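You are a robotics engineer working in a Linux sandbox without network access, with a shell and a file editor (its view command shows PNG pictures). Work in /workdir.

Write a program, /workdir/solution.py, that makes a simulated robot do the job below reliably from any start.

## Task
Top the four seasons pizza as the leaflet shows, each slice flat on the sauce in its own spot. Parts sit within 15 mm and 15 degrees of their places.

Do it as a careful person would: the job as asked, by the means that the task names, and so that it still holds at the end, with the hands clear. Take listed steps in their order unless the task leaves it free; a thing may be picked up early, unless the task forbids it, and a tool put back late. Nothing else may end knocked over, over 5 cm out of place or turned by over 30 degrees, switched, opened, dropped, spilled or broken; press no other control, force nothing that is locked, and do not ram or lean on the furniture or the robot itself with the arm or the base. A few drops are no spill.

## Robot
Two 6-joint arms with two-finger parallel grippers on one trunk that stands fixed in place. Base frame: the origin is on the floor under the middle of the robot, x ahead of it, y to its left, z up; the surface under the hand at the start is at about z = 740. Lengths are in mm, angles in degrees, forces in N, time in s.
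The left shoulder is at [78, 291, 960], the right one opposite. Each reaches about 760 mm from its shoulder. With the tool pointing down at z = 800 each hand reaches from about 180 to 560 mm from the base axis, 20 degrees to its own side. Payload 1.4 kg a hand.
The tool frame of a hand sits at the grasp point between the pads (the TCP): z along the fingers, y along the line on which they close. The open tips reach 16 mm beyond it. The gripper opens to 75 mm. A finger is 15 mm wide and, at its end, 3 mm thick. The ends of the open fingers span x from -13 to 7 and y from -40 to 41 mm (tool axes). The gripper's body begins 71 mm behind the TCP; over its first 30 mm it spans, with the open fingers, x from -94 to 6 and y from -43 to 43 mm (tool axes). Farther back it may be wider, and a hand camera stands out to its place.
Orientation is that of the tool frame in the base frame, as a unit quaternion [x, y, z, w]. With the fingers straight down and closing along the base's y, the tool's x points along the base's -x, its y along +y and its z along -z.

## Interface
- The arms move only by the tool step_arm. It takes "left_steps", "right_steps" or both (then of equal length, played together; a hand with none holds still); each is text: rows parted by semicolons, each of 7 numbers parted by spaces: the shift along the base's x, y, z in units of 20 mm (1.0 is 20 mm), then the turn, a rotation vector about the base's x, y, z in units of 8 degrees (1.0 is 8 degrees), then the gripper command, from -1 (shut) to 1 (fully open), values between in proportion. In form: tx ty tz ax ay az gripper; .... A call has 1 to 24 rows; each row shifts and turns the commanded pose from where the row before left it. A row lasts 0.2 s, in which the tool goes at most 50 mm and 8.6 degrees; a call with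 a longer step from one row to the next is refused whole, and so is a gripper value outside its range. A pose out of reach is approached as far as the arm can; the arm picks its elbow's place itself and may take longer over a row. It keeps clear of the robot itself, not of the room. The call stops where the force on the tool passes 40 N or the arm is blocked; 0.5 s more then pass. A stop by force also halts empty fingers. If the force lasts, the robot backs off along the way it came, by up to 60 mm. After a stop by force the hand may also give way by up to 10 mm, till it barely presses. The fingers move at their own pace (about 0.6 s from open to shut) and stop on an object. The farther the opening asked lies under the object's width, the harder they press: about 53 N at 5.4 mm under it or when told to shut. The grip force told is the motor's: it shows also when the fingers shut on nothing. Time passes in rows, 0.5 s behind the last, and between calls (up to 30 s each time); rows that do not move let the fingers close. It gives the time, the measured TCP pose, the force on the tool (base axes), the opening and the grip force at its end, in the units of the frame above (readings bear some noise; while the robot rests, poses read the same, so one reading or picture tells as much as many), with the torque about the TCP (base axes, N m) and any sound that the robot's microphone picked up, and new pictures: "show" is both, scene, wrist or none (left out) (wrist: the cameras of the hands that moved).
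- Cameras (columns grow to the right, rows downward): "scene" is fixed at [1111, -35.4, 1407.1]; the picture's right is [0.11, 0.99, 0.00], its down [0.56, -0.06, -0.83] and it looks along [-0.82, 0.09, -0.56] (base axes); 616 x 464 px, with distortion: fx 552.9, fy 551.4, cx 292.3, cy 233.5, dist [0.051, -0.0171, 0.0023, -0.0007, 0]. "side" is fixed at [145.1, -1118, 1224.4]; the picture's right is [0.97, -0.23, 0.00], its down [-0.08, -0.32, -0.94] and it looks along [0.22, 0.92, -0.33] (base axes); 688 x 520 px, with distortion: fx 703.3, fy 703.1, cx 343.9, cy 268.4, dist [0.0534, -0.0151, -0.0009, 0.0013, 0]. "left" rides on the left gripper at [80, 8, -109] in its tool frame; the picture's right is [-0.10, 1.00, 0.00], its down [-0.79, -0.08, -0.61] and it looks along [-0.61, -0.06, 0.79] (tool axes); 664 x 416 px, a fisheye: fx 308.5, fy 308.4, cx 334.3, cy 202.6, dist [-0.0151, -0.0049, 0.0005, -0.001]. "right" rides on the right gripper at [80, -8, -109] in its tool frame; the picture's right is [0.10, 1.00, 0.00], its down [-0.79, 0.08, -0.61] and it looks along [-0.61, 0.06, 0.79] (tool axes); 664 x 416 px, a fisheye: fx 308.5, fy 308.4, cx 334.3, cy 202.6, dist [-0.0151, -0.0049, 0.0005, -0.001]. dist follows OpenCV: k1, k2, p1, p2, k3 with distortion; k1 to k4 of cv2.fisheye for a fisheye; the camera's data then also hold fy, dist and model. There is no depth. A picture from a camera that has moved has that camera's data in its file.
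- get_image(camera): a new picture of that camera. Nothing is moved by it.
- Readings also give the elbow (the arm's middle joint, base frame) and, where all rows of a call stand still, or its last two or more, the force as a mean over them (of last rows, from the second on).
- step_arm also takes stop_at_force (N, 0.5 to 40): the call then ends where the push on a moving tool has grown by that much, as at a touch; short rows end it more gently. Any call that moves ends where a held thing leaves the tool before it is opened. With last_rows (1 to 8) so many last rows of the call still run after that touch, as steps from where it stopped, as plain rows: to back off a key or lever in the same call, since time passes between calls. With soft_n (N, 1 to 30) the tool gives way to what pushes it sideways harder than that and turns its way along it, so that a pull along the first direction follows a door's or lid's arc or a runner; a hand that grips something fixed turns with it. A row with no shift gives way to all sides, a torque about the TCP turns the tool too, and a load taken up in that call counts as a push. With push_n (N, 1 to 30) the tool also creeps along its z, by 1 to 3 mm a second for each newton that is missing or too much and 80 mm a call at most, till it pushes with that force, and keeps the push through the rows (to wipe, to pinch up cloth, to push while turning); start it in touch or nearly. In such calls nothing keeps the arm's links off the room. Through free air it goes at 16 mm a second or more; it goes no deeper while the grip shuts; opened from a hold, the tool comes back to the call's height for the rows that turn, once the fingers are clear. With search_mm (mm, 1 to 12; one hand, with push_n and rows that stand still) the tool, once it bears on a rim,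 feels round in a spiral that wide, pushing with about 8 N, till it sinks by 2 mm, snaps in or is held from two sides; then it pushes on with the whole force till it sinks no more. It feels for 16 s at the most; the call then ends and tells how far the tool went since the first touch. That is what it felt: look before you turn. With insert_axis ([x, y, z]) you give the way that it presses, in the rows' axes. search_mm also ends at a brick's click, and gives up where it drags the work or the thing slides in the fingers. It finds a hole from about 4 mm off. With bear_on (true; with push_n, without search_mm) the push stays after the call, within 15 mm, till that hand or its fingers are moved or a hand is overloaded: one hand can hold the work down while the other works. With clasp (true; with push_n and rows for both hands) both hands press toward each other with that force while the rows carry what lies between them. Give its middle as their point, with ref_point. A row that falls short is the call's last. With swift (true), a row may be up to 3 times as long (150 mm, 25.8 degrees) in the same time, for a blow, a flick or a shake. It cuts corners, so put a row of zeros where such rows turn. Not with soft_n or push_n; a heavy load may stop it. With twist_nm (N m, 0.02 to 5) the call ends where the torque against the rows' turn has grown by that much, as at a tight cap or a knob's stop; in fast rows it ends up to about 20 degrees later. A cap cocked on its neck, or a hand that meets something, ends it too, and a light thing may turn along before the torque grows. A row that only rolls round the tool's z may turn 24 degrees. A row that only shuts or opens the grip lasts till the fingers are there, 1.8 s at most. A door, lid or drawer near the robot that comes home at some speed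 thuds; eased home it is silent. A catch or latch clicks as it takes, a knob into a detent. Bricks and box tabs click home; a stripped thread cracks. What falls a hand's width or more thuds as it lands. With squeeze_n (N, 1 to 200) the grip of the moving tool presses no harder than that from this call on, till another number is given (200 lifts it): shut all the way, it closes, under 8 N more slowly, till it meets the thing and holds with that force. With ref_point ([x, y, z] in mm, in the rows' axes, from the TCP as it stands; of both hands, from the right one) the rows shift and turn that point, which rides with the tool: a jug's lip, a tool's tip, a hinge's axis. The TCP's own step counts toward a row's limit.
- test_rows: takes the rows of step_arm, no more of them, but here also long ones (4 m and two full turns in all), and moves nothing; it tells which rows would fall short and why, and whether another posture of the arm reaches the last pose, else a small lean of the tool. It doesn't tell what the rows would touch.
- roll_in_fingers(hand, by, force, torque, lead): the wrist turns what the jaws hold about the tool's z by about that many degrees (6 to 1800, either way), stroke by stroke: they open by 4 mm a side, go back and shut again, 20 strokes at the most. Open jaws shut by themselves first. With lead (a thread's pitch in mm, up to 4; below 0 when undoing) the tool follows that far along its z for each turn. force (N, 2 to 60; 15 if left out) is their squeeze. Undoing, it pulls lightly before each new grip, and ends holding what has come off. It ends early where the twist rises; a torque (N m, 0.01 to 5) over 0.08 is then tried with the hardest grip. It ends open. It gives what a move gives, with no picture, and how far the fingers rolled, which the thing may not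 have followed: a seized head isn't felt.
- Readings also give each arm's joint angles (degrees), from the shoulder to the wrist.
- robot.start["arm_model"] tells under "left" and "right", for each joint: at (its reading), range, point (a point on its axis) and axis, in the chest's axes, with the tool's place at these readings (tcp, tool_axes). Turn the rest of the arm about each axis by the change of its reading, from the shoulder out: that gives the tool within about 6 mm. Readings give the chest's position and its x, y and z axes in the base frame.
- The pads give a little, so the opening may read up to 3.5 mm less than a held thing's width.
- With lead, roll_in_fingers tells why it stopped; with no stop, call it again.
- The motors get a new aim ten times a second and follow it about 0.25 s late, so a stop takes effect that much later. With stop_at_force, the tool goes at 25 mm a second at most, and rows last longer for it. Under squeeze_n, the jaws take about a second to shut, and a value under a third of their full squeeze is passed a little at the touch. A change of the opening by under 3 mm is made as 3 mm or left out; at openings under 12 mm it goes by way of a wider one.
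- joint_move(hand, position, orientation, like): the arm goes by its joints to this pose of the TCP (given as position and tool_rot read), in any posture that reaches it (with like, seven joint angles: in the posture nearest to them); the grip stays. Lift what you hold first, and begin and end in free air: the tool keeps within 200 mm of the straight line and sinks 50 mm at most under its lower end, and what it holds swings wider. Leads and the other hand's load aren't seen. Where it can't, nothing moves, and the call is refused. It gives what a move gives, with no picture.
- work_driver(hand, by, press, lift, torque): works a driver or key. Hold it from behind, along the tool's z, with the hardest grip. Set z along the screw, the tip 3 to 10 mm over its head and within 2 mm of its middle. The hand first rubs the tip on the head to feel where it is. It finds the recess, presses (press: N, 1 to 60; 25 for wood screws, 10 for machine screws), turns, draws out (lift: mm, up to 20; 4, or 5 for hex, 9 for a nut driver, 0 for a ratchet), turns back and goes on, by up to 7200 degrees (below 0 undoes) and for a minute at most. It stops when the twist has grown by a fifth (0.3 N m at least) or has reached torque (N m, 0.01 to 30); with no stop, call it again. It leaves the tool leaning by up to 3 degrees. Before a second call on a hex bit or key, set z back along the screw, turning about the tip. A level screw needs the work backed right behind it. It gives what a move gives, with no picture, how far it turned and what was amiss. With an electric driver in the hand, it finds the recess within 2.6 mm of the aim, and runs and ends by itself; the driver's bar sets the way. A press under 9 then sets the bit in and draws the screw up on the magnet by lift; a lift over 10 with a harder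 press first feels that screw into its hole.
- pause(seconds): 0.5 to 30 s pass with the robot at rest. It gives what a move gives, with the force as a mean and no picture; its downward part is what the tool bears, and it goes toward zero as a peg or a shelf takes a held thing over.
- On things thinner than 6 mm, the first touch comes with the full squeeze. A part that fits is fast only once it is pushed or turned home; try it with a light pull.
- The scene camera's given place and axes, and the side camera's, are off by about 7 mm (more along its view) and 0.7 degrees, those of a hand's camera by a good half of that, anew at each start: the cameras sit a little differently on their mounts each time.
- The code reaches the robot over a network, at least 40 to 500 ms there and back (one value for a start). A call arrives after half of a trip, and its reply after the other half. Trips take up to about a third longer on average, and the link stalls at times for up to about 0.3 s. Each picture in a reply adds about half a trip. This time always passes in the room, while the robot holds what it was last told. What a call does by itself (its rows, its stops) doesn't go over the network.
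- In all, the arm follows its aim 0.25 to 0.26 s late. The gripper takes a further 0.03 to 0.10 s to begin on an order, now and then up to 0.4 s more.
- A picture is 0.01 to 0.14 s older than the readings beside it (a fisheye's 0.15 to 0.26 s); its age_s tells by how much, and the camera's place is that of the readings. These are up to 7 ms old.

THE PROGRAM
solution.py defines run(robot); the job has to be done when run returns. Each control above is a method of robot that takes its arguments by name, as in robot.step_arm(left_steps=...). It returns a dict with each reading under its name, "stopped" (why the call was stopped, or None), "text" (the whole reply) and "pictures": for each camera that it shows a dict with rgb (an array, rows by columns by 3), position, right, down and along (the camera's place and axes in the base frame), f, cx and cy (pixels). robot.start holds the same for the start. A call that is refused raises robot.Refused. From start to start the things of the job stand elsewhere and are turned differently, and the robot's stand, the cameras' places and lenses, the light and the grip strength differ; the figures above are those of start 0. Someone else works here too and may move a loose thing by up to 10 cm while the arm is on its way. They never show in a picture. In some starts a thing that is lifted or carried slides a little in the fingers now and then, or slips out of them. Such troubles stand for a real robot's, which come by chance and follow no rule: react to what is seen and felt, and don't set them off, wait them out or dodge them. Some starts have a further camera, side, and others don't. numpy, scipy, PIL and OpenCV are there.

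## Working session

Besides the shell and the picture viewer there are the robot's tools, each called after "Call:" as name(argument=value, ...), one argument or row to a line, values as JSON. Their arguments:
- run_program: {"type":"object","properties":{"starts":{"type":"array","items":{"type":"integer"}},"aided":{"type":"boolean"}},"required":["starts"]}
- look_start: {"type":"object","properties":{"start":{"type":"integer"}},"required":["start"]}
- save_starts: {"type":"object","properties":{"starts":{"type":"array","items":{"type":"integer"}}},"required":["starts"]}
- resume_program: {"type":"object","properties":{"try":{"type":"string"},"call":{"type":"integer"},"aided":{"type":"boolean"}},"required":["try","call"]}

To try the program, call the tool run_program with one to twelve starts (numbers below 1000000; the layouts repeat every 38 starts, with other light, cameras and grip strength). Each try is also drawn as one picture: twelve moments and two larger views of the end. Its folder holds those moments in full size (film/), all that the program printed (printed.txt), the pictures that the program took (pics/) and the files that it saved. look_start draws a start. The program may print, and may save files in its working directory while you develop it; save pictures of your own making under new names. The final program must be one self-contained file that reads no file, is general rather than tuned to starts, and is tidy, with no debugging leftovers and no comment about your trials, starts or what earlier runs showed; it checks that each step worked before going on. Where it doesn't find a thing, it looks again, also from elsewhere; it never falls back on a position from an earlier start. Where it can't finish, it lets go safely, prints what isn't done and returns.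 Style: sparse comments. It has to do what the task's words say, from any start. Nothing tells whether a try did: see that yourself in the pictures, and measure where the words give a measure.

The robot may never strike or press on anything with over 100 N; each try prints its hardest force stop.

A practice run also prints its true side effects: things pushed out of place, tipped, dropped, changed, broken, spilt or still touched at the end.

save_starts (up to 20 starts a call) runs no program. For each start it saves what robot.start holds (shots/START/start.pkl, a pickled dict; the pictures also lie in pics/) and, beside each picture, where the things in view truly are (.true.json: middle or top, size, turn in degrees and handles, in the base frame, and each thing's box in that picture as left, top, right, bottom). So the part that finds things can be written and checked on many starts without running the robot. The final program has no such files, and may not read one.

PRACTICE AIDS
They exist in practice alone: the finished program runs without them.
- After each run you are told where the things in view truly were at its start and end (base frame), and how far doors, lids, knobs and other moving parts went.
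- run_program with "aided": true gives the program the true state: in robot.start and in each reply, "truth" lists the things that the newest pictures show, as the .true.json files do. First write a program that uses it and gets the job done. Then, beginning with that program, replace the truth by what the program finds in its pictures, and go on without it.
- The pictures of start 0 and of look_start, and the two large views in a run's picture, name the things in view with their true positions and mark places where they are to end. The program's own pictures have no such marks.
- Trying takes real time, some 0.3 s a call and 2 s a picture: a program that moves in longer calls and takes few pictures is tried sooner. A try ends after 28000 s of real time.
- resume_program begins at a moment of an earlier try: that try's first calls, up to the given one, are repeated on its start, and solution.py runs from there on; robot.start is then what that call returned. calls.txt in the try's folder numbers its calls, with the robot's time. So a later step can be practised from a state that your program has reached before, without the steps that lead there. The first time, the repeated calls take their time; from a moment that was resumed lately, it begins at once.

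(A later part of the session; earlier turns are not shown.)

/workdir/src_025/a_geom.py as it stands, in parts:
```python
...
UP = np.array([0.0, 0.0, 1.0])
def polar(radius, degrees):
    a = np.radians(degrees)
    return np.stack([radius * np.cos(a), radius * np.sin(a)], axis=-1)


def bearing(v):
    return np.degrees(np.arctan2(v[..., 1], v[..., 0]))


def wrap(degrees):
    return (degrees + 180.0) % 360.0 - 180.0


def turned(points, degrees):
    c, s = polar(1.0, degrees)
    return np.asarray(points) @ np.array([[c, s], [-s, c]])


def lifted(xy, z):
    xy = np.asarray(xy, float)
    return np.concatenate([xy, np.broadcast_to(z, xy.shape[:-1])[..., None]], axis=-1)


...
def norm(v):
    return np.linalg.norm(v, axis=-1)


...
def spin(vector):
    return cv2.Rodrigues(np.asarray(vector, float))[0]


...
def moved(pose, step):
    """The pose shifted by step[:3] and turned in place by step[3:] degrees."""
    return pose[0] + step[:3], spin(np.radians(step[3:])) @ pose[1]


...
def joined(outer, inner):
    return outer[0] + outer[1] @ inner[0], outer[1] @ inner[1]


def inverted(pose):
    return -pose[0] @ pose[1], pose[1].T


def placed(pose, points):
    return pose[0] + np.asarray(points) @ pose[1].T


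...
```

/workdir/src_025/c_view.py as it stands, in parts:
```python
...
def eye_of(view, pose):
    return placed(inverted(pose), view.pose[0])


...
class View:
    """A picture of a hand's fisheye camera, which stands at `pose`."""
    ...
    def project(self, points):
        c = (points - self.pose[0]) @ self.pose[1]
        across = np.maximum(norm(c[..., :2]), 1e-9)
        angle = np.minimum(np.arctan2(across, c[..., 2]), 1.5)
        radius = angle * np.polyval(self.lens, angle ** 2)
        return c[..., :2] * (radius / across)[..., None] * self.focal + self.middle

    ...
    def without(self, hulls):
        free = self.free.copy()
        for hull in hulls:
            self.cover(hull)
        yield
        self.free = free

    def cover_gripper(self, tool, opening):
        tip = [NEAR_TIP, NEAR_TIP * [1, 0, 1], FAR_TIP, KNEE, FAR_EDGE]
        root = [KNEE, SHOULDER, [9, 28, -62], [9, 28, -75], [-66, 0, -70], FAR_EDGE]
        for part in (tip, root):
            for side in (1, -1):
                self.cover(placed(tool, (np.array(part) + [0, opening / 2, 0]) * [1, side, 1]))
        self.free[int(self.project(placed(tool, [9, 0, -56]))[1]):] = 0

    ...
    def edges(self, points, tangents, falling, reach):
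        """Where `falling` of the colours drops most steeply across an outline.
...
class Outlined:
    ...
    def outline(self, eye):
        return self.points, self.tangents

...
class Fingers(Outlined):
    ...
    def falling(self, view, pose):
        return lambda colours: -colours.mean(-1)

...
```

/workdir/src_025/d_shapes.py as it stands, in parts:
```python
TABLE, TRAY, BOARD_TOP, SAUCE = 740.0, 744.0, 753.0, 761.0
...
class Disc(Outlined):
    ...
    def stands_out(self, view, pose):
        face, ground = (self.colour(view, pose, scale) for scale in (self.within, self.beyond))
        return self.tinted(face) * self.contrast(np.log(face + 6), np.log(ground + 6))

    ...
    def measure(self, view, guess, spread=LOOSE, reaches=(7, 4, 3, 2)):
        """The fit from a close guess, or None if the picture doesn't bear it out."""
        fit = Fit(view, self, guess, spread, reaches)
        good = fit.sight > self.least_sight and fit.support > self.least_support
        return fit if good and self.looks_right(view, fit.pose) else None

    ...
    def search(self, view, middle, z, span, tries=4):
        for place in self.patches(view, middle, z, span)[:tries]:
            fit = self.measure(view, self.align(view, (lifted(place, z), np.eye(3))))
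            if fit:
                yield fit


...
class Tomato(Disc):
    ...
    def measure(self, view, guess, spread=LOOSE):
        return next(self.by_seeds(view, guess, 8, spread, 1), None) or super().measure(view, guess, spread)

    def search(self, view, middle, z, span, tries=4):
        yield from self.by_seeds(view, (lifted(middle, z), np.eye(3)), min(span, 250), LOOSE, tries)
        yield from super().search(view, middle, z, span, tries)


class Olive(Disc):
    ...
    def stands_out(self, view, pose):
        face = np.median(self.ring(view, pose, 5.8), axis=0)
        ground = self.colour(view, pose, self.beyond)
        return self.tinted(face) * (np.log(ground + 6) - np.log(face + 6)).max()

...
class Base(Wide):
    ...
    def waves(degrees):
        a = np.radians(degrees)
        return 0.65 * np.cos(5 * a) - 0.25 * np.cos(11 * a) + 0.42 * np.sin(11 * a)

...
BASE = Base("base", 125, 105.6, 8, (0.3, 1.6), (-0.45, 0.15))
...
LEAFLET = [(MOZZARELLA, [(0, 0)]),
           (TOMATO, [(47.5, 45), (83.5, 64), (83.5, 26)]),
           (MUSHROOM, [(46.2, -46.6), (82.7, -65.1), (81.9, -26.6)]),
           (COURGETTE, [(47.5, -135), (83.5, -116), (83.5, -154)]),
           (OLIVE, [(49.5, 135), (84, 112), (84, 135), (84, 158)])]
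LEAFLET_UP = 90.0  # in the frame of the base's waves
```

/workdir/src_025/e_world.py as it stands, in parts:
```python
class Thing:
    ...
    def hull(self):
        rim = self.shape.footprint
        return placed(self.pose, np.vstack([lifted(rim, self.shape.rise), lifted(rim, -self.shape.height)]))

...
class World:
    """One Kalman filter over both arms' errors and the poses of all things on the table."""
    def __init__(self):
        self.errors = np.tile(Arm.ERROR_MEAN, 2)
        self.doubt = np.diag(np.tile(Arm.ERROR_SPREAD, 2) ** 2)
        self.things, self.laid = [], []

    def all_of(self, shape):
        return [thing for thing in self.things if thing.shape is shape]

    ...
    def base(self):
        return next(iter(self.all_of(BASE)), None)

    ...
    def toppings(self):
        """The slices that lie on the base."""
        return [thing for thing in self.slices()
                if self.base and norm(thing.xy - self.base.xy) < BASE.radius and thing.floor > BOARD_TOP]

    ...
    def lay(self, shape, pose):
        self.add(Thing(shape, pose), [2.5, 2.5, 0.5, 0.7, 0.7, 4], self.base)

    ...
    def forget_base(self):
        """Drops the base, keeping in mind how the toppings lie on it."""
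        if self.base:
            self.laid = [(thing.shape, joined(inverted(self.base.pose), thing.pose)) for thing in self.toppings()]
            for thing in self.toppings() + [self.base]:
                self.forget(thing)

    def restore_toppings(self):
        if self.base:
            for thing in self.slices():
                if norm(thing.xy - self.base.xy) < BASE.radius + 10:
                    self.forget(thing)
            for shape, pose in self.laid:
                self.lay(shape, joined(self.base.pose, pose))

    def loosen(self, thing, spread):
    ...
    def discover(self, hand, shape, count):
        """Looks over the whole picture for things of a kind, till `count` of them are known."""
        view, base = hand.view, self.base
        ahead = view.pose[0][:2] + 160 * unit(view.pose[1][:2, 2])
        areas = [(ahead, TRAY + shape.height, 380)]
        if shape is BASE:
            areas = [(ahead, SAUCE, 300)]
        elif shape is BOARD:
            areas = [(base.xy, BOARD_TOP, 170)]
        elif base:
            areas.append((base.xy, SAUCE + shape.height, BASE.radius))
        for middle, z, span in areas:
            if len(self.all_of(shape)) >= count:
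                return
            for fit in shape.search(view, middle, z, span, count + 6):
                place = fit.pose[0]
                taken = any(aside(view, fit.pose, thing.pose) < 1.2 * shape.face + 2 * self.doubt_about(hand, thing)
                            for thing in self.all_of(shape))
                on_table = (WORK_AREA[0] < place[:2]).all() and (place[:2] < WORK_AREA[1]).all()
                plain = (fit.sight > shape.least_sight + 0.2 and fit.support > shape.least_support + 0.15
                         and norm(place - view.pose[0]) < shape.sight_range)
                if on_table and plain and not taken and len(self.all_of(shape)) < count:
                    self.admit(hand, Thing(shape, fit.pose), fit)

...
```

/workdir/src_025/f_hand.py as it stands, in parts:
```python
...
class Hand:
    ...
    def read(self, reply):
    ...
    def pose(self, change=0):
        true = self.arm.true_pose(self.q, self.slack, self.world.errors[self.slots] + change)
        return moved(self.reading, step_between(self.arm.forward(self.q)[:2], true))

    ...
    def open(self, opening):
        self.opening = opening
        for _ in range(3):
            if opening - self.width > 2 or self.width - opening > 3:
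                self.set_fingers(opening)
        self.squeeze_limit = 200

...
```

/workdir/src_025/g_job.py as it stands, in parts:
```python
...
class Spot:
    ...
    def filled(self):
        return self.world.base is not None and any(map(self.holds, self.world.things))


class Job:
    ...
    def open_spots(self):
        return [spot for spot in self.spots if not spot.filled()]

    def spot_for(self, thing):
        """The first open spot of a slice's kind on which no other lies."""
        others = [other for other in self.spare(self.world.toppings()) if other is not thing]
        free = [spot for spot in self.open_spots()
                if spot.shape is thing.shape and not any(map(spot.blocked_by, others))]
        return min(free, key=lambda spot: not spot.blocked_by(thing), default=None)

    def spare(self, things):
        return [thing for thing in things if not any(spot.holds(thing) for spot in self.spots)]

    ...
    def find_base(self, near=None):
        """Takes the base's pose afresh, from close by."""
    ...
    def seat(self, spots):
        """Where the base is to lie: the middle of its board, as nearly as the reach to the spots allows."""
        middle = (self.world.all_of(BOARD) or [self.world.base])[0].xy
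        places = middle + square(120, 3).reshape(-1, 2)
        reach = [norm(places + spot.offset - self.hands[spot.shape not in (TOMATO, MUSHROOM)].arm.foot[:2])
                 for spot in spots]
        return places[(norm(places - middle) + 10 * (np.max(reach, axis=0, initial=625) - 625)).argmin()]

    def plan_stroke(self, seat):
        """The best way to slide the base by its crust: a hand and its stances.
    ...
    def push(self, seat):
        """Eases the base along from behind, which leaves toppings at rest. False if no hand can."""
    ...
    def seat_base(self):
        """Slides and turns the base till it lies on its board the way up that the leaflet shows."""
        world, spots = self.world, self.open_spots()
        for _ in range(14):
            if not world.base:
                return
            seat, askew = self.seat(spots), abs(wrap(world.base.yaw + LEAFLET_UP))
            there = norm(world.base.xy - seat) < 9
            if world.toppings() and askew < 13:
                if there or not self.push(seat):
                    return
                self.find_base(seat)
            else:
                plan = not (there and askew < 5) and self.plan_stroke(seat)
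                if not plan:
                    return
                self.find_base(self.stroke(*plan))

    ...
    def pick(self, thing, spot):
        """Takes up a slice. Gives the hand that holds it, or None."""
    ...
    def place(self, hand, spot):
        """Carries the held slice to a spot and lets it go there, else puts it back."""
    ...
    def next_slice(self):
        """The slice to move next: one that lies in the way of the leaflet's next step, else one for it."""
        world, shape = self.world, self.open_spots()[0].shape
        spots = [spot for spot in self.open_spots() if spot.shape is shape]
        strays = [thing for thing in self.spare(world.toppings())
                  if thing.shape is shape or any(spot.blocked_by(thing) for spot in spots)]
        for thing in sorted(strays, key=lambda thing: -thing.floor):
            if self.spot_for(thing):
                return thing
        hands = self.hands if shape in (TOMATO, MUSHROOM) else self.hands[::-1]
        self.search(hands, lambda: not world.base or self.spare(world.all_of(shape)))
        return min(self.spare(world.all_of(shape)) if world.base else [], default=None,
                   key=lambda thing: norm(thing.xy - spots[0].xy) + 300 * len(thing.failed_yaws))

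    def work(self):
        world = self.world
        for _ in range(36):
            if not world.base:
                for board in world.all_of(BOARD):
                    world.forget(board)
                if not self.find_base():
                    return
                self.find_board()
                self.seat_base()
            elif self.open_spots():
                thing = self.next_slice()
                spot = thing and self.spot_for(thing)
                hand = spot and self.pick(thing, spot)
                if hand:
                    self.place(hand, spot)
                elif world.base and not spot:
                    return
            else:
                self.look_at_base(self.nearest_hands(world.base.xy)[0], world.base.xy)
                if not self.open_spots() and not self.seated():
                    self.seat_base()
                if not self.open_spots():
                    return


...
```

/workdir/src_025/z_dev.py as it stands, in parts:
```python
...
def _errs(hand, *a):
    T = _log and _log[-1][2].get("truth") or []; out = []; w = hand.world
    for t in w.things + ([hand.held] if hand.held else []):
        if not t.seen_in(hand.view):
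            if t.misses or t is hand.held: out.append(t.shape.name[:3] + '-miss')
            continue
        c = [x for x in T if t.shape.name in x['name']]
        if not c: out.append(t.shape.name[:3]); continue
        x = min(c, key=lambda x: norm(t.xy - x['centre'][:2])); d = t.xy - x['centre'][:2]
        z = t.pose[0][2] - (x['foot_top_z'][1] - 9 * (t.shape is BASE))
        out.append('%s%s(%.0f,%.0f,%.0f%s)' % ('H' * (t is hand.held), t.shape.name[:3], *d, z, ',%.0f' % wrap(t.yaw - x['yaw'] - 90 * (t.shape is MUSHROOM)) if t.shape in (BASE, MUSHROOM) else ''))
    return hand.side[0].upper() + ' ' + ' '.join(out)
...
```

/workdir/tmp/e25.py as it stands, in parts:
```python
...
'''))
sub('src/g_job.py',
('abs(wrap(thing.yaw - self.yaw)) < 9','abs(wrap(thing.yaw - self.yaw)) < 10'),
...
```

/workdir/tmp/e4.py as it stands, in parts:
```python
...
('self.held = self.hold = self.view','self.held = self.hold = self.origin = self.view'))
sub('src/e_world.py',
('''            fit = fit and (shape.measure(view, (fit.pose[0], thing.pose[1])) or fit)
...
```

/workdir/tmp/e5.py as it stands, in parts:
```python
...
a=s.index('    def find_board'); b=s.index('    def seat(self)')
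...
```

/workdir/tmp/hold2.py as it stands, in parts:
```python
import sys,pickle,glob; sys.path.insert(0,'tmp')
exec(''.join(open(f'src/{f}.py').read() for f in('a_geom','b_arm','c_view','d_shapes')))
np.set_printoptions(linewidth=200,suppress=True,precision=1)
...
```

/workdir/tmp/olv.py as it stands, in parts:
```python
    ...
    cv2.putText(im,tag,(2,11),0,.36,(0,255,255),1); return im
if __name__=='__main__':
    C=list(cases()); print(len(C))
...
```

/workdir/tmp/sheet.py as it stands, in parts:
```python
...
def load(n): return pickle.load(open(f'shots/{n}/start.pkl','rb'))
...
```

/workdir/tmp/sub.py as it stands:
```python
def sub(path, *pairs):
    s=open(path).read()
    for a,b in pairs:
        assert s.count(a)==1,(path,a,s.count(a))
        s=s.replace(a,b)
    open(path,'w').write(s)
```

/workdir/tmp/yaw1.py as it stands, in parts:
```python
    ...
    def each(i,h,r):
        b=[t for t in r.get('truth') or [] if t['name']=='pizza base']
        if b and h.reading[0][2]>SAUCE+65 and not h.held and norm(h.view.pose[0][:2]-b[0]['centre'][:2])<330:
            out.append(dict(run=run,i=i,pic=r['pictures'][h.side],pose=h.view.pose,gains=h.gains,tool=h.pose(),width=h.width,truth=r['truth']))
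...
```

```bash
cd /workdir; cat > tmp/yaw2.py <<'EOF'
import sys,pickle,glob,time; sys.path.insert(0,'tmp')
exec(''.join(open(f'src/{f}.py').read() for f in('a_geom','b_arm','c_view','d_shapes')))
np.set_printoptions(linewidth=200,suppress=True,precision=2)
S={s.name:s for s,_ in LEAFLET}
def curve(self,view,pose):
        points, tangents = self.outline(eye_of(view, pose))
        angles = bearing(points)
        circle = [placed(pose, lifted(polar(self.face + more, angles), 0)) for more in (0, 1)]
        found, normals, trust = view.edges(circle[0], tangents @ pose[1].T, self.falling(view, pose), 4)
        pixels = view.project(circle[0])
        scale = ((view.project(circle[1]) - pixels) * normals).sum(1)
        turns = np.arange(0, 360, 2.0)
        misses = ((found - pixels) * normals).sum(1) - scale * self.waves(angles - turns[:, None])
        smooth = np.c_[scale, polar(scale, angles), polar(scale, 2 * angles)] * trust[:, None]
        misses = misses * trust - misses * trust @ np.linalg.pinv(smooth).T @ smooth.T
        return turns,np.log1p((misses / 0.5) ** 2).sum(1),trust.sum()
def cases():
  for f in sorted(glob.glob('tmp/disc_*.pkl')):
    for c in pickle.load(open(f,'rb')):
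        v=View(c['pic'],c['pose'],c['gains']); v.cover_gripper(c['tool'],c['width'])
        b=[t for t in c['truth'] if t['name']=='pizza base'][0]
        fit=next(BASE.search(v,np.array(b['centre'][:2]),SAUCE,60),None)
        if not fit: print(c['run'],c['i'],'none'); continue
        laid=[]
        for t in c['truth']:
            s=S.get(t['name'].split()[0]); d=np.subtract(t['centre'][:2],b['centre'][:2])
            if s and norm(d)<110 and t['foot_top_z'][0]>757: laid.append((s,(lifted(turned(d,-b['yaw']),s.height-1),spin(UP*np.radians(t['yaw']+90-b['yaw'])))))
        yield c,v,b,fit,laid
if __name__=='__main__':
  for c,v,b,fit,laid in cases():
        y=bearing(fit.pose[1][:,0]); turns,cost,n=curve(BASE,v,fit.pose); err=wrap(y+turns-b['yaw'])
        near=abs(err)<12; s='%s %d n%d err %.0f d%.0f z%.0f true %.1f other %.1f (%.0f) sup %.2f sight %.2f laid %d'%(c['run'][1:3]+'/'+c['run'][9:],c['i'],n,wrap(y-b['yaw']),norm(v.pose[0][:2]-b['centre'][:2]),v.pose[0][2],cost[near].min(),cost[~near].min(),err[~near][cost[~near].argmin()],fit.support,fit.sight,len(laid))
        print(s)
EOF
python3 tmp/yaw2.py
```

```text
23/11 7 n87 err 0 d205 z937 true 7.7 other 12.5 (66) sup 1.00 sight 0.88 laid 0
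23/11 11 n96 err 0 d181 z944 true 5.4 other 21.0 (-66) sup 1.00 sight 0.89 laid 0
23/11 26 n86 err 0 d201 z931 true 6.2 other 15.0 (66) sup 1.00 sight 0.87 laid 0
23/11 154 n103 err 1 d173 z970 true 9.2 other 20.5 (69) sup 1.00 sight 0.86 laid 3
23/11 158 n82 err 0 d200 z931 true 15.0 other 23.0 (66) sup 0.94 sight 0.88 laid 3
23/11 165 n50 err 67 d322 z939 true 9.9 other 10.1 (67) sup 1.00 sight 0.61 laid 3
023_start11 183 none
23/11 263 n53 err 1 d62 z868 true 14.7 other 19.2 (-67) sup 0.81 sight 0.53 laid 6
23/11 474 n41 err 30 d321 z939 true 62.0 other 54.4 (30) sup 0.63 sight 0.64 laid 14
23/11 487 n50 err 0 d280 z941 true 9.8 other 11.1 (66) sup 0.77 sight 0.77 laid 14
23/11 500 n64 err -67 d230 z949 true 40.0 other 39.9 (-67) sup 0.74 sight 0.85 laid 14
23/11 531 n53 err 58 d285 z902 true 74.1 other 71.4 (126) sup 0.52 sight 1.00 laid 14
23/11 537 n37 err 46 d263 z922 true 35.3 other 32.2 (44) sup 0.71 sight 0.65 laid 14
23/11 540 n70 err 0 d195 z904 true 32.4 other 37.5 (66) sup 0.73 sight 0.93 laid 14
23/11 559 n62 err 37 d316 z911 true 88.2 other 85.8 (167) sup 0.58 sight 1.00 laid 14
23/11 565 n47 err 32 d291 z930 true 55.1 other 45.5 (34) sup 0.69 sight 0.72 laid 14
23/11 568 n51 err -131 d228 z911 true 46.5 other 37.2 (-131) sup 0.63 sight 0.88 laid 14
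23/11 574 n58 err 1 d248 z930 true 71.8 other 72.1 (69) sup 0.68 sight 0.80 laid 14
23/11 577 n74 err 0 d175 z911 true 55.9 other 57.9 (-66) sup 0.72 sight 0.92 laid 14
23/37 4 n26 err -129 d326 z973 true 1.1 other 0.9 (-129) sup 1.00 sight 0.32 laid 0
23/37 10 n83 err -0 d322 z993 true 7.4 other 10.8 (68) sup 1.00 sight 1.00 laid 0
23/37 13 n106 err 0 d159 z973 true 5.2 other 19.3 (68) sup 1.00 sight 0.88 laid 0
23/37 17 n107 err 0 d157 z971 true 7.0 other 24.0 (68) sup 1.00 sight 0.89 laid 0
23/37 27 n107 err 0 d155 z970 true 8.3 other 24.4 (68) sup 1.00 sight 0.89 laid 0
23/37 45 n108 err 0 d150 z974 true 6.7 other 23.3 (68) sup 1.00 sight 0.91 laid 0
23/37 59 n109 err 1 d151 z975 true 7.1 other 24.6 (69) sup 1.00 sight 0.91 laid 0
23/37 74 n109 err 0 d155 z974 true 5.0 other 22.6 (68) sup 1.00 sight 0.91 laid 0
23/37 83 n107 err 0 d152 z970 true 8.9 other 23.1 (68) sup 1.00 sight 0.89 laid 0
23/37 92 n107 err 0 d154 z970 true 5.9 other 23.1 (68) sup 1.00 sight 0.89 laid 0
23/37 110 n109 err -0 d151 z973 true 6.6 other 24.7 (68) sup 1.00 sight 0.91 laid 0
23/37 124 n108 err -0 d155 z975 true 7.0 other 22.9 (68) sup 1.00 sight 0.90 laid 0
23/37 139 n109 err -0 d150 z974 true 5.8 other 24.2 (-68) sup 1.00 sight 0.91 laid 0
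24/30 8 n108 err 1 d155 z974 true 6.7 other 22.6 (67) sup 1.00 sight 0.90 laid 0
24/30 12 n86 err -0 d192 z928 true 7.3 other 13.7 (-66) sup 1.00 sight 0.87 laid 0
24/30 26 n107 err -0 d154 z964 true 8.8 other 25.5 (68) sup 1.00 sight 0.89 laid 0
24/30 380 n91 err 0 d149 z965 true 38.5 other 48.4 (-68) sup 0.84 sight 0.90 laid 14
24/30 396 n107 err 1 d173 z959 true 14.4 other 31.6 (69) sup 0.99 sight 0.89 laid 14
24/30 410 n102 err -0 d177 z960 true 11.6 other 25.8 (68) sup 1.00 sight 0.88 laid 14
24/30 423 n100 err -0 d178 z959 true 13.0 other 25.1 (-68) sup 1.00 sight 0.88 laid 14
24/30 442 n95 err 0 d176 z948 true 19.5 other 28.3 (68) sup 0.96 sight 0.87 laid 14
24/30 456 n104 err -0 d159 z964 true 13.2 other 30.0 (-68) sup 0.98 sight 0.89 laid 14
24/37 4 n24 err 167 d326 z973 true 1.5 other 1.4 (-95) sup 1.00 sight 0.30 laid 0
24/37 10 n83 err -0 d324 z993 true 5.1 other 8.0 (66) sup 1.00 sight 1.00 laid 0
24/37 13 n107 err 0 d160 z973 true 6.7 other 20.7 (68) sup 1.00 sight 0.89 laid 0
24/37 17 n107 err 0 d158 z971 true 9.9 other 26.5 (-68) sup 1.00 sight 0.89 laid 0
24/37 33 n107 err -0 d158 z974 true 6.1 other 21.8 (68) sup 1.00 sight 0.89 laid 0
24/37 47 n109 err -0 d150 z975 true 7.1 other 22.8 (68) sup 1.00 sight 0.90 laid 0
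24/37 61 n109 err -0 d150 z973 true 6.8 other 21.7 (66) sup 1.00 sight 0.91 laid 0
24/37 75 n108 err -0 d153 z973 true 9.3 other 25.8 (-68) sup 1.00 sight 0.90 laid 0
24/37 89 n108 err -0 d153 z974 true 7.3 other 24.3 (68) sup 1.00 sight 0.90 laid 0
24/37 440 n93 err -0 d157 z973 true 66.9 other 71.6 (66) sup 0.81 sight 0.89 laid 14
25/15 4 n66 err -4 d141 z975 true 5.1 other 12.4 (-72) sup 1.00 sight 0.55 laid 0
25/15 7 n106 err -0 d166 z973 true 6.5 other 21.0 (68) sup 1.00 sight 0.88 laid 0
25/15 11 n96 err -1 d184 z959 true 5.0 other 14.8 (67) sup 1.00 sight 0.86 laid 0
25/15 26 n108 err -0 d152 z973 true 8.9 other 23.3 (68) sup 1.00 sight 0.90 laid 0
25/15 41 n107 err 0 d156 z975 true 8.0 other 24.5 (68) sup 1.01 sight 0.89 laid 0
25/15 55 n108 err 0 d151 z974 true 7.9 other 21.4 (68) sup 1.01 sight 0.90 laid 0
25/15 411 n92 err -0 d154 z974 true 49.0 other 59.1 (68) sup 0.81 sight 0.90 laid 14
25/28 4 n87 err -3 d277 z976 true 3.1 other 9.3 (63) sup 1.00 sight 1.00 laid 0
25/28 7 n105 err -0 d173 z971 true 5.4 other 22.7 (68) sup 1.00 sight 0.88 laid 0
25/28 11 n87 err -0 d194 z956 true 10.0 other 18.1 (68) sup 1.00 sight 0.81 laid 0
25/28 26 n106 err -0 d170 z954 true 12.0 other 25.5 (68) sup 0.99 sight 0.89 laid 0
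25/28 40 n98 err -1 d191 z957 true 13.1 other 22.3 (67) sup 1.00 sight 0.86 laid 0
25/28 56 n107 err -1 d159 z973 true 5.3 other 23.1 (-69) sup 1.00 sight 0.89 laid 0
25/28 71 n105 err -1 d182 z952 true 13.4 other 28.3 (67) sup 1.00 sight 0.88 laid 0
25/28 356 n96 err -1 d187 z954 true 115.9 other 112.6 (-67) sup 0.81 sight 0.88 laid 14
25/28 367 n92 err -1 d186 z955 true 78.7 other 82.8 (-67) sup 0.81 sight 0.88 laid 14
25/28 382 n90 err -0 d192 z956 true 48.9 other 57.2 (66) sup 0.85 sight 0.86 laid 14
25/28 396 n78 err -134 d220 z941 true 75.2 other 74.4 (-66) sup 0.80 sight 0.84 laid 14
25/28 402 n82 err -133 d217 z940 true 93.7 other 88.0 (161) sup 0.79 sight 0.85 laid 14
25/28 408 n80 err -134 d217 z940 true 88.0 other 87.7 (-66) sup 0.79 sight 0.85 laid 14
25/28 423 n85 err 0 d190 z953 true 52.0 other 61.3 (66) sup 0.82 sight 0.85 laid 14
25/28 437 n78 err -67 d223 z940 true 73.6 other 73.0 (-65) sup 0.82 sight 0.82 laid 14
25/28 443 n77 err -133 d217 z941 true 74.8 other 73.2 (-65) sup 0.78 sight 0.84 laid 14
25/28 458 n84 err -2 d191 z956 true 53.0 other 60.9 (64) sup 0.82 sight 0.86 laid 14
25/28 473 n81 err -1 d214 z940 true 68.0 other 70.9 (67) sup 0.85 sight 0.86 laid 14
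25/28 509 n55 err 93 d276 z952 true 119.7 other 105.6 (171) sup 0.53 sight 0.77 laid 14
25/28 522 n66 err -1 d275 z950 true 27.1 other 28.1 (65) sup 0.93 sight 0.79 laid 14
25/28 553 n49 err 99 d274 z913 true 38.2 other 38.6 (67) sup 0.70 sight 0.81 laid 14
25/28 559 n49 err -71 d281 z930 true 78.2 other 72.4 (-97) sup 0.58 sight 0.71 laid 14
25/28 562 n68 err 131 d210 z913 true 81.1 other 72.9 (131) sup 0.71 sight 0.86 laid 14
25/28 590 n58 err 66 d274 z914 true 40.7 other 37.2 (66) sup 0.72 sight 0.83 laid 14
25/28 596 n56 err 1 d277 z930 true 59.7 other 60.9 (67) sup 0.78 sight 0.74 laid 14
25/28 599 n76 err -1 d206 z913 true 66.7 other 69.8 (65) sup 0.81 sight 0.87 laid 14
25/31 7 n100 err -0 d179 z954 true 8.7 other 23.3 (68) sup 1.00 sight 0.87 laid 0
25/31 11 n70 err 0 d248 z919 true 8.2 other 12.7 (66) sup 1.00 sight 0.80 laid 0
25/31 25 n84 err -1 d210 z938 true 7.4 other 13.6 (65) sup 1.00 sight 0.86 laid 0
25/31 111 n51 err -0 d306 z943 true 5.7 other 6.1 (66) sup 1.00 sight 0.64 laid 3
25/31 459 n95 err -0 d163 z977 true 40.8 other 54.1 (-68) sup 0.83 sight 0.90 laid 14
25/31 469 n66 err -1 d216 z945 true 26.0 other 30.0 (65) sup 0.77 sight 0.86 laid 14
25/5 14 n102 err -2 d168 z979 true 4.6 other 19.9 (66) sup 1.00 sight 0.85 laid 0
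25/5 18 n105 err -1 d173 z967 true 13.0 other 24.2 (67) sup 1.00 sight 0.88 laid 0
25/5 31 n99 err -1 d149 z972 true 4.4 other 15.9 (65) sup 1.00 sight 0.82 laid 0
25/5 46 n107 err -0 d154 z974 true 5.7 other 20.9 (68) sup 0.99 sight 0.90 laid 0
25/5 252 n44 err -63 d268 z973 true 31.4 other 30.2 (-65) sup 0.75 sight 0.65 laid 8
25/5 442 n91 err -0 d161 z974 true 39.5 other 52.1 (68) sup 0.85 sight 0.88 laid 14
```

```bash
cd /workdir; cat > tmp/yaw3.py <<'EOF'
exec(open('tmp/yaw2.py').read().split("if __name__")[0])
for c,v,b,fit,laid in cases():
    if not laid or norm(v.pose[0][:2]-b['centre'][:2])>290 and len(laid)>5: continue
    y=bearing(fit.pose[1][:,0]); turns=np.arange(0,360,4); err=wrap(y+turns-b['yaw']); t0=time.time()
    M=np.array([[min(s.stands_out(v,joined(moved(fit.pose,np.r_[0,0,0,t*UP]),o)),.4) for s,o in laid] for t in turns])
    out=[]
    for n in sorted({2,min(4,len(laid)),len(laid)}):
        L=M[:,:n].sum(1); near=abs(err)<20
        out.append('[%d: best %.0f  %.2f vs %.2f at0 %.2f]'%(n,err[L.argmax()],L[near].max(),L[~near].max(),L[0]))
    print(c['run'][1:3]+'/'+c['run'][9:],c['i'],'err %.0f'%err[0],*out,'%.1fs'%(time.time()-t0))
EOF
python3 tmp/yaw3.py
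```

```text
23/11 154 err 1 [2: best 1  0.80 vs 0.80 at0 0.80] [3: best 1  1.20 vs 0.93 at0 1.20] 0.0s
23/11 158 err 0 [2: best 0  0.80 vs 0.80 at0 0.80] [3: best 0  1.20 vs 1.17 at0 1.20] 0.0s
23/11 165 err 67 [2: best -17  0.80 vs 0.80 at0 0.51] [3: best -9  1.20 vs 1.02 at0 0.53] 0.0s
023_start11 183 none
23/11 263 err 1 [2: best 1  0.80 vs 0.80 at0 0.80] [4: best -111  1.20 vs 1.33 at0 1.20] [6: best 1  2.00 vs 1.33 at0 2.00] 0.1s
23/11 487 err 0 [2: best 0  0.80 vs 0.80 at0 0.80] [4: best 40  1.31 vs 1.55 at0 1.20] [14: best 0  4.80 vs 2.00 at0 4.80] 0.2s
23/11 500 err -67 [2: best -43  0.80 vs 0.80 at0 0.31] [4: best -3  1.60 vs 1.60 at0 0.49] [14: best -3  5.17 vs 2.29 at0 0.49] 0.2s
23/11 531 err 58 [2: best 58  0.40 vs 0.40 at0 0.40] [4: best -54  1.20 vs 1.20 at0 1.11] [14: best -66  2.58 vs 2.65 at0 1.11] 0.2s
23/11 537 err 46 [2: best 62  0.33 vs 0.40 at0 0.08] [4: best 66  0.60 vs 1.09 at0 0.63] [14: best 62  1.34 vs 2.47 at0 0.61] 0.2s
23/11 540 err 0 [2: best 0  0.80 vs 0.80 at0 0.80] [4: best 0  1.60 vs 1.60 at0 1.60] [14: best 4  5.40 vs 2.92 at0 4.34] 0.2s
23/11 568 err -131 [2: best -131  0.80 vs 0.80 at0 0.80] [4: best -111  1.60 vs 1.60 at0 1.24] [14: best -3  5.60 vs 3.57 at0 3.24] 0.2s
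23/11 574 err 1 [2: best 9  0.80 vs 0.80 at0 0.40] [4: best 17  1.60 vs 1.60 at0 0.80] [14: best 5  5.16 vs 2.48 at0 4.00] 0.2s
23/11 577 err 0 [2: best 0  0.80 vs 0.80 at0 0.80] [4: best 0  1.60 vs 1.60 at0 1.60] [14: best -4  5.20 vs 3.02 at0 4.40] 0.2s
24/30 380 err 0 [2: best 0  0.80 vs 0.80 at0 0.80] [4: best 0  1.60 vs 1.46 at0 1.60] [14: best 0  5.60 vs 2.57 at0 5.60] 0.2s
24/30 396 err 1 [2: best 1  0.80 vs 0.80 at0 0.80] [4: best 1  1.60 vs 1.49 at0 1.60] [14: best 5  5.60 vs 2.69 at0 5.52] 0.2s
24/30 410 err -0 [2: best -0  0.80 vs 0.80 at0 0.80] [4: best -0  1.60 vs 1.60 at0 1.60] [14: best 4  5.60 vs 3.20 at0 5.55] 0.2s
24/30 423 err -0 [2: best -0  0.80 vs 0.80 at0 0.80] [4: best -0  1.60 vs 1.60 at0 1.60] [14: best -0  5.60 vs 3.17 at0 5.60] 0.2s
24/30 442 err 0 [2: best 0  0.80 vs 0.80 at0 0.80] [4: best 0  1.60 vs 1.60 at0 1.60] [14: best 0  5.57 vs 2.40 at0 5.57] 0.2s
24/30 456 err -0 [2: best -0  0.80 vs 0.80 at0 0.80] [4: best -0  1.60 vs 1.46 at0 1.60] [14: best -0  5.60 vs 2.66 at0 5.60] 0.2s
24/37 440 err -0 [2: best -0  0.80 vs 0.80 at0 0.80] [4: best -0  1.60 vs 1.40 at0 1.60] [14: best -0  5.60 vs 2.90 at0 5.60] 0.2s
25/15 411 err -0 [2: best -0  0.80 vs 0.80 at0 0.80] [4: best -0  1.60 vs 1.50 at0 1.60] [14: best -0  5.60 vs 2.81 at0 5.60] 0.2s
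25/28 356 err -1 [2: best -1  0.80 vs 0.80 at0 0.80] [4: best -1  1.60 vs 1.60 at0 1.60] [14: best 3  5.60 vs 2.60 at0 5.20] 0.2s
25/28 367 err -1 [2: best -1  0.80 vs 0.80 at0 0.80] [4: best -1  1.60 vs 1.60 at0 1.60] [14: best 3  5.60 vs 2.80 at0 5.46] 0.2s
25/28 382 err -0 [2: best -0  0.80 vs 0.80 at0 0.80] [4: best -0  1.60 vs 1.47 at0 1.60] [14: best -0  5.46 vs 2.79 at0 5.46] 0.2s
25/28 396 err -134 [2: best -130  0.80 vs 0.80 at0 0.76] [4: best -6  1.60 vs 1.57 at0 1.25] [14: best 2  5.59 vs 3.03 at0 1.01] 0.2s
25/28 402 err -133 [2: best -133  0.80 vs 0.80 at0 0.80] [4: best -5  1.60 vs 1.52 at0 1.24] [14: best 3  5.60 vs 2.76 at0 0.98] 0.2s
25/28 408 err -134 [2: best -134  0.80 vs 0.80 at0 0.80] [4: best -6  1.60 vs 1.52 at0 1.23] [14: best 2  5.60 vs 3.10 at0 0.93] 0.2s
25/28 423 err 0 [2: best 0  0.80 vs 0.80 at0 0.80] [4: best 0  1.60 vs 1.55 at0 1.60] [14: best 4  5.55 vs 2.29 at0 4.88] 0.2s
25/28 437 err -67 [2: best -43  0.80 vs 0.80 at0 0.75] [4: best -7  1.60 vs 1.54 at0 1.15] [14: best 1  5.57 vs 2.26 at0 1.95] 0.2s
25/28 443 err -133 [2: best -117  0.80 vs 0.80 at0 0.69] [4: best -5  1.60 vs 1.52 at0 1.09] [14: best 3  5.60 vs 2.53 at0 1.27] 0.2s
25/28 458 err -2 [2: best -2  0.80 vs 0.80 at0 0.80] [4: best -2  1.60 vs 1.60 at0 1.60] [14: best 2  5.18 vs 2.27 at0 5.06] 0.2s
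25/28 473 err -1 [2: best -1  0.80 vs 0.80 at0 0.80] [4: best -1  1.60 vs 1.49 at0 1.60] [14: best 3  5.15 vs 2.25 at0 4.30] 0.2s
25/28 509 err 93 [2: best -67  0.33 vs 0.72 at0 0.49] [4: best 81  0.98 vs 1.23 at0 0.93] [14: best 9  3.71 vs 1.63 at0 0.93] 0.2s
25/28 522 err -1 [2: best -125  0.56 vs 0.80 at0 0.40] [4: best -81  0.80 vs 1.52 at0 0.80] [14: best 3  4.40 vs 2.49 at0 4.10] 0.2s
25/28 553 err 99 [2: best 127  0.80 vs 0.80 at0 0.60] [4: best -25  1.40 vs 1.49 at0 1.03] [14: best 3  5.20 vs 2.64 at0 -0.51] 0.4s
25/28 559 err -71 [2: best -35  0.40 vs 0.80 at0 0.60] [4: best -83  1.20 vs 1.56 at0 0.94] [14: best 1  4.27 vs 2.72 at0 1.58] 0.4s
25/28 562 err 131 [2: best -121  0.80 vs 0.80 at0 0.51] [4: best -1  1.60 vs 1.51 at0 0.97] [14: best 3  5.20 vs 2.53 at0 1.37] 0.3s
25/28 590 err 66 [2: best 174  0.80 vs 0.80 at0 0.50] [4: best -6  1.60 vs 1.56 at0 1.08] [14: best 2  4.55 vs 2.74 at0 1.88] 0.2s
25/28 596 err 1 [2: best 1  0.80 vs 0.80 at0 0.80] [4: best 1  1.60 vs 1.58 at0 1.60] [14: best 1  4.40 vs 2.60 at0 4.40] 0.2s
25/28 599 err -1 [2: best -1  0.80 vs 0.80 at0 0.80] [4: best -1  1.60 vs 1.60 at0 1.60] [14: best 3  5.60 vs 2.78 at0 4.44] 0.2s
25/31 111 err -0 [2: best -0  0.80 vs 0.80 at0 0.80] [3: best -0  1.20 vs 0.91 at0 1.20] 0.0s
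25/31 459 err -0 [2: best -0  0.80 vs 0.80 at0 0.80] [4: best -0  1.60 vs 1.56 at0 1.60] [14: best -0  5.60 vs 2.49 at0 5.60] 0.2s
25/31 469 err -1 [2: best -1  0.80 vs 0.80 at0 0.80] [4: best -1  1.60 vs 1.60 at0 1.60] [14: best 3  5.60 vs 3.16 at0 5.51] 0.2s
25/5 252 err -63 [2: best -59  0.32 vs 0.40 at0 0.32] [4: best -87  1.06 vs 1.08 at0 0.80] [8: best 1  2.11 vs 1.61 at0 0.80] 0.1s
25/5 442 err -0 [2: best -0  0.80 vs 0.80 at0 0.80] [4: best -0  1.60 vs 1.60 at0 1.60] [14: best -0  5.20 vs 2.91 at0 5.20] 0.2s
```

```bash
cd /workdir; cat > tmp/e26.py <<'EOF'
import sys; sys.path.insert(0,'tmp')
from sub import sub
sub('src/e_world.py',
('''        self.things, self.laid = [], []
''','''        self.things, self.laid, self.last_yaw = [], [], None
'''),
('''            self.laid = [(thing.shape, joined(inverted(self.base.pose), thing.pose)) for thing in self.toppings()]
''','''            self.laid = [(thing.shape, joined(inverted(self.base.pose), thing.pose)) for thing in self.toppings()]
            self.last_yaw = self.base.yaw
'''),
('''    def restore_toppings(self):
''','''    def laid_on(self, pose):
        return [Thing(shape, joined(pose, offset)) for shape, offset in self.laid]

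    def refit(self, view, fit):
        """Toppings hide the waves of the crust, so they and its last turn tell how the base lies."""
        def pose(turn):
            return moved(fit.pose, np.r_[0, 0, 0, (self.last_yaw + turn - bearing(fit.pose[1][:, 0])) * UP])

        def likeness(turn):
            traces = [thing.shape.stands_out(view, thing.pose) for thing in self.laid_on(pose(turn))]
            return np.clip(traces, 0, 0.4).sum() - min(abs(turn), 25) / 40

        best = pose(max(range(-180, 180, 4), key=likeness))
        with view.without(thing.hull() for thing in self.laid_on(best)):
            return BASE.measure(view, best)

    def restore_toppings(self):
'''),
('''            for shape, pose in self.laid:
                self.lay(shape, joined(self.base.pose, pose))
''','''            for thing in self.laid_on(self.base.pose):
                self.lay(thing.shape, thing.pose)
'''),
('''            for fit in shape.search(view, middle, z, span, count + 6):
                place''','''            fits = shape.search(view, middle, z, span, count + 6)
            if shape is BASE and self.laid:
                fits = filter(None, (self.refit(view, fit) for fit in fits))
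            for fit in fits:
                place'''),
)
sub('src/g_job.py',
('''            seat, askew = self.seat(spots), abs(wrap(world.base.yaw + LEAFLET_UP))
            there = norm(world.base.xy - seat) < 9
            if world.toppings() and askew < 13:
                if there or not self.push(seat):
                    return
                self.find_base(seat)
            else:
                plan = not (there and askew < 5) and self.plan_stroke(seat)
''','''            seat = self.seat(spots)
            there = norm(world.base.xy - seat) < 9
            if world.toppings():
                if there or not self.push(seat):
                    return
                self.find_base(seat)
            else:
                plan = not (there and abs(wrap(world.base.yaw + LEAFLET_UP)) < 5) and self.plan_stroke(seat)
'''),
('''        self.search(hands, lambda: not world.base or self.spare(world.all_of(shape)))
''','''        self.search(hands, lambda: not world.base or spots[0].filled() or self.spare(world.all_of(shape)))
'''),
('''                thing = self.next_slice()
                spot = thing and self.spot_for(thing)
                hand = spot and self.pick(thing, spot)
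                if hand:
                    self.place(hand, spot)
                elif world.base and not spot:
                    return
''','''                first, thing = self.open_spots()[0], self.next_slice()
                spot = thing and self.spot_for(thing)
                hand = spot and self.pick(thing, spot)
                if hand:
                    self.place(hand, spot)
                elif world.base and not spot and not first.filled():
                    return
'''))
EOF
python3 tmp/e26.py; cat > tmp/yaw4.py <<'EOF'
exec(open('tmp/yaw2.py').read().split("if __name__")[0]); exec(open('src/e_world.py').read())
for c,v,b,fit,laid in cases():
    if not laid: continue
    out=[]
    for n,e in ((14,0),(14,5),(14,40),(4,3),(1,3)):
        w=World(); w.laid=laid[:n]; w.last_yaw=b['yaw']+e; f=w.refit(v,fit)
        out.append('%4.0f s%.2f/%.2f'%(wrap(bearing(f.pose[1][:,0])-b['yaw']),f.support,f.sight) if f else '   -           ')
    print('%6s %3d d%.0f'%(c['run'][1:3]+'/'+c['run'][9:],c['i'],norm(v.pose[0][:2]-b['centre'][:2])),*out)
EOF
python3 tmp/yaw4.py
```

```text
 23/11 154 d173    0 s0.99/0.82    1 s1.00/0.82   34 s0.68/0.86    0 s0.99/0.82    1 s1.00/0.86
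 23/11 158 d200    0 s1.00/0.80    0 s0.99/0.80   30 s0.80/0.82    0 s1.00/0.79    0 s0.94/0.88
 23/11 165 d322    1 s0.98/0.62    1 s1.00/0.62   30 s0.98/0.60    1 s0.98/0.62    1 s0.98/0.62
023_start11 183 none
 23/11 263 d62    0 s0.96/0.41    1 s0.98/0.41    0 s0.96/0.41    1 s0.94/0.45    1 s0.83/0.52
 23/11 474 d321   -1 s1.00/0.29   -0 s1.00/0.29   -1 s1.00/0.29    2 s0.65/0.51  -38 s0.55/0.66
 23/11 487 d280    0 s1.00/0.52    0 s1.00/0.52    0 s1.00/0.52    0 s0.83/0.66    0 s0.77/0.77
 23/11 500 d230   -0 s0.97/0.53   -1 s0.88/0.55   -0 s0.97/0.53    0 s0.76/0.72    0 s0.72/0.85
 23/11 531 d285   -1 s0.65/0.72   -1 s0.63/0.72   -1 s0.65/0.72   -1 s0.67/0.91   -2 s0.52/1.00
 23/11 537 d263    -               -              62 s0.62/0.26  108 s0.70/0.56   25 s0.85/0.57
 23/11 540 d195    0 s0.94/0.65    0 s0.92/0.62    0 s0.94/0.65    0 s0.83/0.78    0 s0.73/0.93
 23/11 559 d316    8 s0.56/0.49    -              45 s0.93/0.39    4 s0.53/0.80   15 s0.58/1.00
 23/11 565 d291   -0 s0.92/0.36    1 s0.87/0.38   -0 s0.92/0.36   -1 s0.76/0.51   -2 s0.71/0.72
 23/11 568 d228    0 s1.02/0.44   -0 s1.02/0.44    0 s1.02/0.44    1 s0.69/0.76    0 s0.65/0.88
 23/11 574 d248  -14 s0.68/0.63    0 s0.97/0.46  -14 s0.68/0.63   -0 s0.67/0.69    1 s0.68/0.80
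 23/11 577 d175    0 s0.90/0.59    0 s0.95/0.56    0 s0.90/0.59    0 s0.77/0.77    0 s0.72/0.92
 24/30 380 d149    0 s0.98/0.68    0 s1.00/0.68    0 s0.98/0.68    0 s0.83/0.88    0 s0.84/0.90
 24/30 396 d173    1 s1.00/0.80    1 s1.01/0.80    1 s1.00/0.80    1 s1.00/0.81    1 s0.99/0.89
 24/30 410 d177   -0 s0.99/0.84   -0 s1.01/0.84   -0 s0.99/0.82   -0 s0.99/0.85   -0 s1.00/0.88
 24/30 423 d178   -0 s0.99/0.82   -0 s0.99/0.82   -0 s0.99/0.82   -0 s0.98/0.84    0 s1.00/0.88
 24/30 442 d176    0 s1.02/0.81    0 s1.02/0.81    0 s1.02/0.81    0 s0.96/0.87    0 s0.96/0.87
 24/30 456 d159   -0 s1.01/0.86   -0 s1.00/0.86   -0 s1.01/0.86    0 s0.98/0.89    0 s0.98/0.89
 24/37 440 d157   -0 s1.03/0.61   -0 s1.03/0.63   -0 s1.03/0.61   -0 s0.86/0.82   -0 s0.81/0.89
 25/15 411 d154   -0 s1.00/0.65   -0 s1.01/0.65   -0 s1.00/0.65   -0 s0.83/0.83   -0 s0.81/0.90
 25/28 356 d187   -1 s1.00/0.65   -1 s1.00/0.63   -1 s1.00/0.65   -1 s0.91/0.74   -1 s0.81/0.88
 25/28 367 d186   -1 s1.00/0.64   -1 s1.01/0.64   -1 s1.00/0.64   -1 s0.90/0.74   -1 s0.82/0.88
 25/28 382 d192   -0 s1.01/0.69   -0 s1.00/0.69   -0 s1.01/0.69   -0 s0.92/0.78   -0 s0.87/0.86
 25/28 396 d220   -1 s0.97/0.61   -1 s0.95/0.60   -1 s0.97/0.61   -1 s0.97/0.68   -1 s0.82/0.85
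 25/28 402 d217   -1 s0.95/0.62   -1 s0.92/0.61   -1 s0.95/0.62   -1 s0.96/0.69   -1 s0.81/0.86
 25/28 408 d217   -1 s0.98/0.62   -2 s0.97/0.61   -1 s0.98/0.62   -2 s0.97/0.69   -1 s0.84/0.86
 25/28 423 d190    0 s0.93/0.64    0 s0.96/0.63    0 s0.93/0.64    0 s0.86/0.78    0 s0.82/0.85
 25/28 437 d223   -1 s0.97/0.61   -1 s0.95/0.61   -1 s0.97/0.61   -1 s0.98/0.65   -1 s0.82/0.82
 25/28 443 d217    0 s0.97/0.64    0 s1.00/0.65    0 s0.97/0.64    0 s0.94/0.71    0 s0.81/0.86
 25/28 458 d191   -2 s0.99/0.66   -2 s0.99/0.64   -2 s0.99/0.66   -2 s0.86/0.78   -2 s0.81/0.86
 25/28 473 d214   -1 s1.00/0.67   -1 s0.97/0.67   -1 s1.00/0.67   -1 s0.97/0.70   -1 s0.86/0.86
 25/28 509 d276   -1 s0.98/0.49   -1 s0.95/0.51   -1 s0.98/0.49    0 s0.74/0.66   -0 s0.77/0.77
 25/28 522 d275   -2 s1.00/0.67   -1 s1.02/0.64   -2 s1.00/0.67  -68 s0.95/0.62   -2 s0.94/0.79
 25/28 553 d274   -1 s0.97/0.43   -1 s0.97/0.40   -1 s0.97/0.43   -0 s0.70/0.80   -0 s0.70/0.80
 25/28 559 d281   -1 s1.00/0.37   -1 s1.00/0.38   -1 s1.00/0.37    5 s0.62/0.64    5 s0.61/0.65
 25/28 562 d210   -1 s0.96/0.53   -1 s0.94/0.54   -1 s0.96/0.53   -1 s0.77/0.72   -1 s0.70/0.85
 25/28 590 d274   -1 s0.98/0.53   -1 s0.98/0.55   -1 s0.98/0.53   -1 s0.81/0.67   -1 s0.74/0.83
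 25/28 596 d277    0 s0.95/0.49    1 s0.97/0.47    0 s0.95/0.49    0 s0.93/0.54   -0 s0.78/0.74
 25/28 599 d206   -1 s0.93/0.60   -1 s0.91/0.60   -1 s0.93/0.60   -1 s0.92/0.69   -1 s0.80/0.87
 25/31 111 d306   -0 s1.00/0.64   -0 s1.00/0.64   28 s1.00/0.61   -0 s1.00/0.64   -0 s1.00/0.64
 25/31 459 d163   -0 s1.02/0.67   -0 s0.99/0.68   -0 s1.02/0.67   -0 s0.84/0.83   -0 s0.83/0.90
 25/31 469 d216   -1 s0.98/0.54   -1 s1.00/0.53   -1 s0.98/0.54   -1 s0.78/0.77   -1 s0.77/0.86
  25/5 252 d268    2 s0.85/0.49    3 s0.80/0.45    2 s0.85/0.49    3 s0.89/0.51    3 s0.75/0.61
  25/5 442 d161   -0 s1.00/0.68   -0 s1.01/0.68   -0 s1.00/0.68   -0 s0.94/0.75   -0 s0.85/0.88
```

```bash
cd /workdir; cat > tmp/brief.sh <<'EOF'
#!/bin/sh
# brief.sh RUN : one token per step
grep -E " (pick|place|stroke|push|find_base|search|pinch|find_board) |STOP|REACH|Trace|Error" runs/$1/trace.txt | awk '
/STOP|REACH|Trace|Error/ {printf "\n  !%s\n", substr($0,1,160); next}
$3=="search" { if ($NF!="+0") printf "search%s ", $NF; next}
$3=="pinch" { if ($NF!="+2") printf "(pinch%s %s %s %s) ", $NF, $6, $7, $8; next}
$3=="pick" { split($4,a,"["); r=$(NF-1); printf "%s@%s:%s%s ", substr(a[1],2,3), $1, (r=="None"?"FAIL":r), $NF; next}
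$3=="place" { printf "pl%s | ", $NF; next}
{printf "%s%s ", $3, $NF}
END {print ""}'
tail -1 runs/$1/trace.txt
EOF
chmod +x tmp/brief.sh; for r in 31 5 15; do tmp/brief.sh 025_start$r; done
```

```text
search+4 find_base+7 find_board+4 stroke+11 find_base+3 (pinch+10 True w44.1 F1.4) moz@26:R+17 pl+10 | tom@53:L+10 pl+14 | tom@77:L+9 pl+20 | search+9 (pinch+3 True w38.2 F1.2) tom@115:L+10 pl+11 | mus@136:L+9 pl+8 | mus@153:L+9 pl+16 | mus@178:L+8 pl+10 | (pinch+3 True w35.5 F1.1) cou@196:R+13 pl+10 | search+3 cou@222:R+10 pl+13 | (pinch+6 True w34.7 F2.2) cou@245:R+13 pl+9 | (pinch+8 True w16.8 F1.8) oli@267:R+18 pl+12 | (pinch+6 True w18.3 F1.2) oli@297:R+12 pl+13 | (pinch+8 True w17.2 F1.4) oli@322:R+15 pl+11 | (pinch+5 True w19.1 F1.1) oli@348:L+12 pl+10 | oli@370:L+9 pl+9 | cou@388:R+9 pl+14 | oli@411:L+13 pl+11 | (pinch+8 True w17.2 F1.0) oli@435:L+14 pl+8 | push+7 find_base+3 
OK 3 5 4 2 4/0 2/0 1/0 2 1 5 4 1 2 1 yaw -87
search+10 find_base+14 find_board+4 
  !   STOP 25 stopped in row 9 (left hand): the held thing left the tool; the commanded pose is now the measured one
stroke+9 find_base+4 stroke+12 find_base+3 moz@47:R+9 pl+11 | (pinch+4 True w43.3 F1.1) tom@67:FAIL+19 tom@86:FAIL+10 tom@96:L+14 pl+10 | (pinch+6 True w38.6 F1.2) tom@120:L+12 pl+9 | (pinch+5 True w38.0 F1.3) tom@141:L+15 pl+8 | mus@164:L+10 pl+11 | (pinch+3 True w33.6 F1.6) mus@185:L+9 pl+12 | (pinch+6 True w33.2 F1.7) mus@206:L+12 pl+10 | cou@228:R+10 pl+12 | search+3 (pinch+10 True w42.4 F1.2) cou@253:FAIL+22 cou@275:FAIL+14 (pinch+5 True w34.8 F2.4) cou@289:R+12 pl+8 | cou@309:R+8 pl+10 | (pinch+5 True w18.2 F1.4) oli@327:R+11 pl+10 | oli@348:R+8 pl+11 | oli@367:R+8 pl+9 | (pinch+23 True w23.0 F1.2) oli@384:FAIL+35 (pinch+3 True w19.0 F1.3) oli@419:R+9 pl+9 | oli@437:FAIL+3 
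OK 3 3 3 2 6/1 3/4 1/3 4 2 4 2 1 2 2 yaw -89
search+4 find_base+7 find_board+4 stroke+12 find_base+3 stroke+12 find_base+3 stroke+11 find_base+3 search+7 moz@63:R+8 pl+12 | tom@83:L+12 pl+11 | (pinch+11 True w38.8 F1.1) tom@106:L+18 pl+13 | tom@137:L+9 pl+10 | mus@156:L+11 pl+9 | (pinch+1 True w36.1 F1.1) mus@176:FAIL+12 mus@188:L+9 pl+14 | (pinch+8 True w31.9 F1.6) mus@211:L+14 pl+8 | (pinch+5 True w35.0 F2.0) cou@233:R+12 pl+11 | cou@256:R+8 pl+11 | (pinch+3 True w35.3 F1.1) cou@275:R+9 pl+10 | oli@294:R+8 pl+10 | oli@312:R+8 pl+11 | (pinch+12 True w16.7 F1.0) oli@331:R+18 pl+10 | (pinch+12 True w19.4 F1.3) oli@359:R+19 pl+9 | (pinch+5 True w18.2 F2.1) oli@387:L+12 pl+10 | 
OK 2 3 1 2 7/-1 2/1 3/-1 1 1 2 1 3 1 1 yaw -89
```

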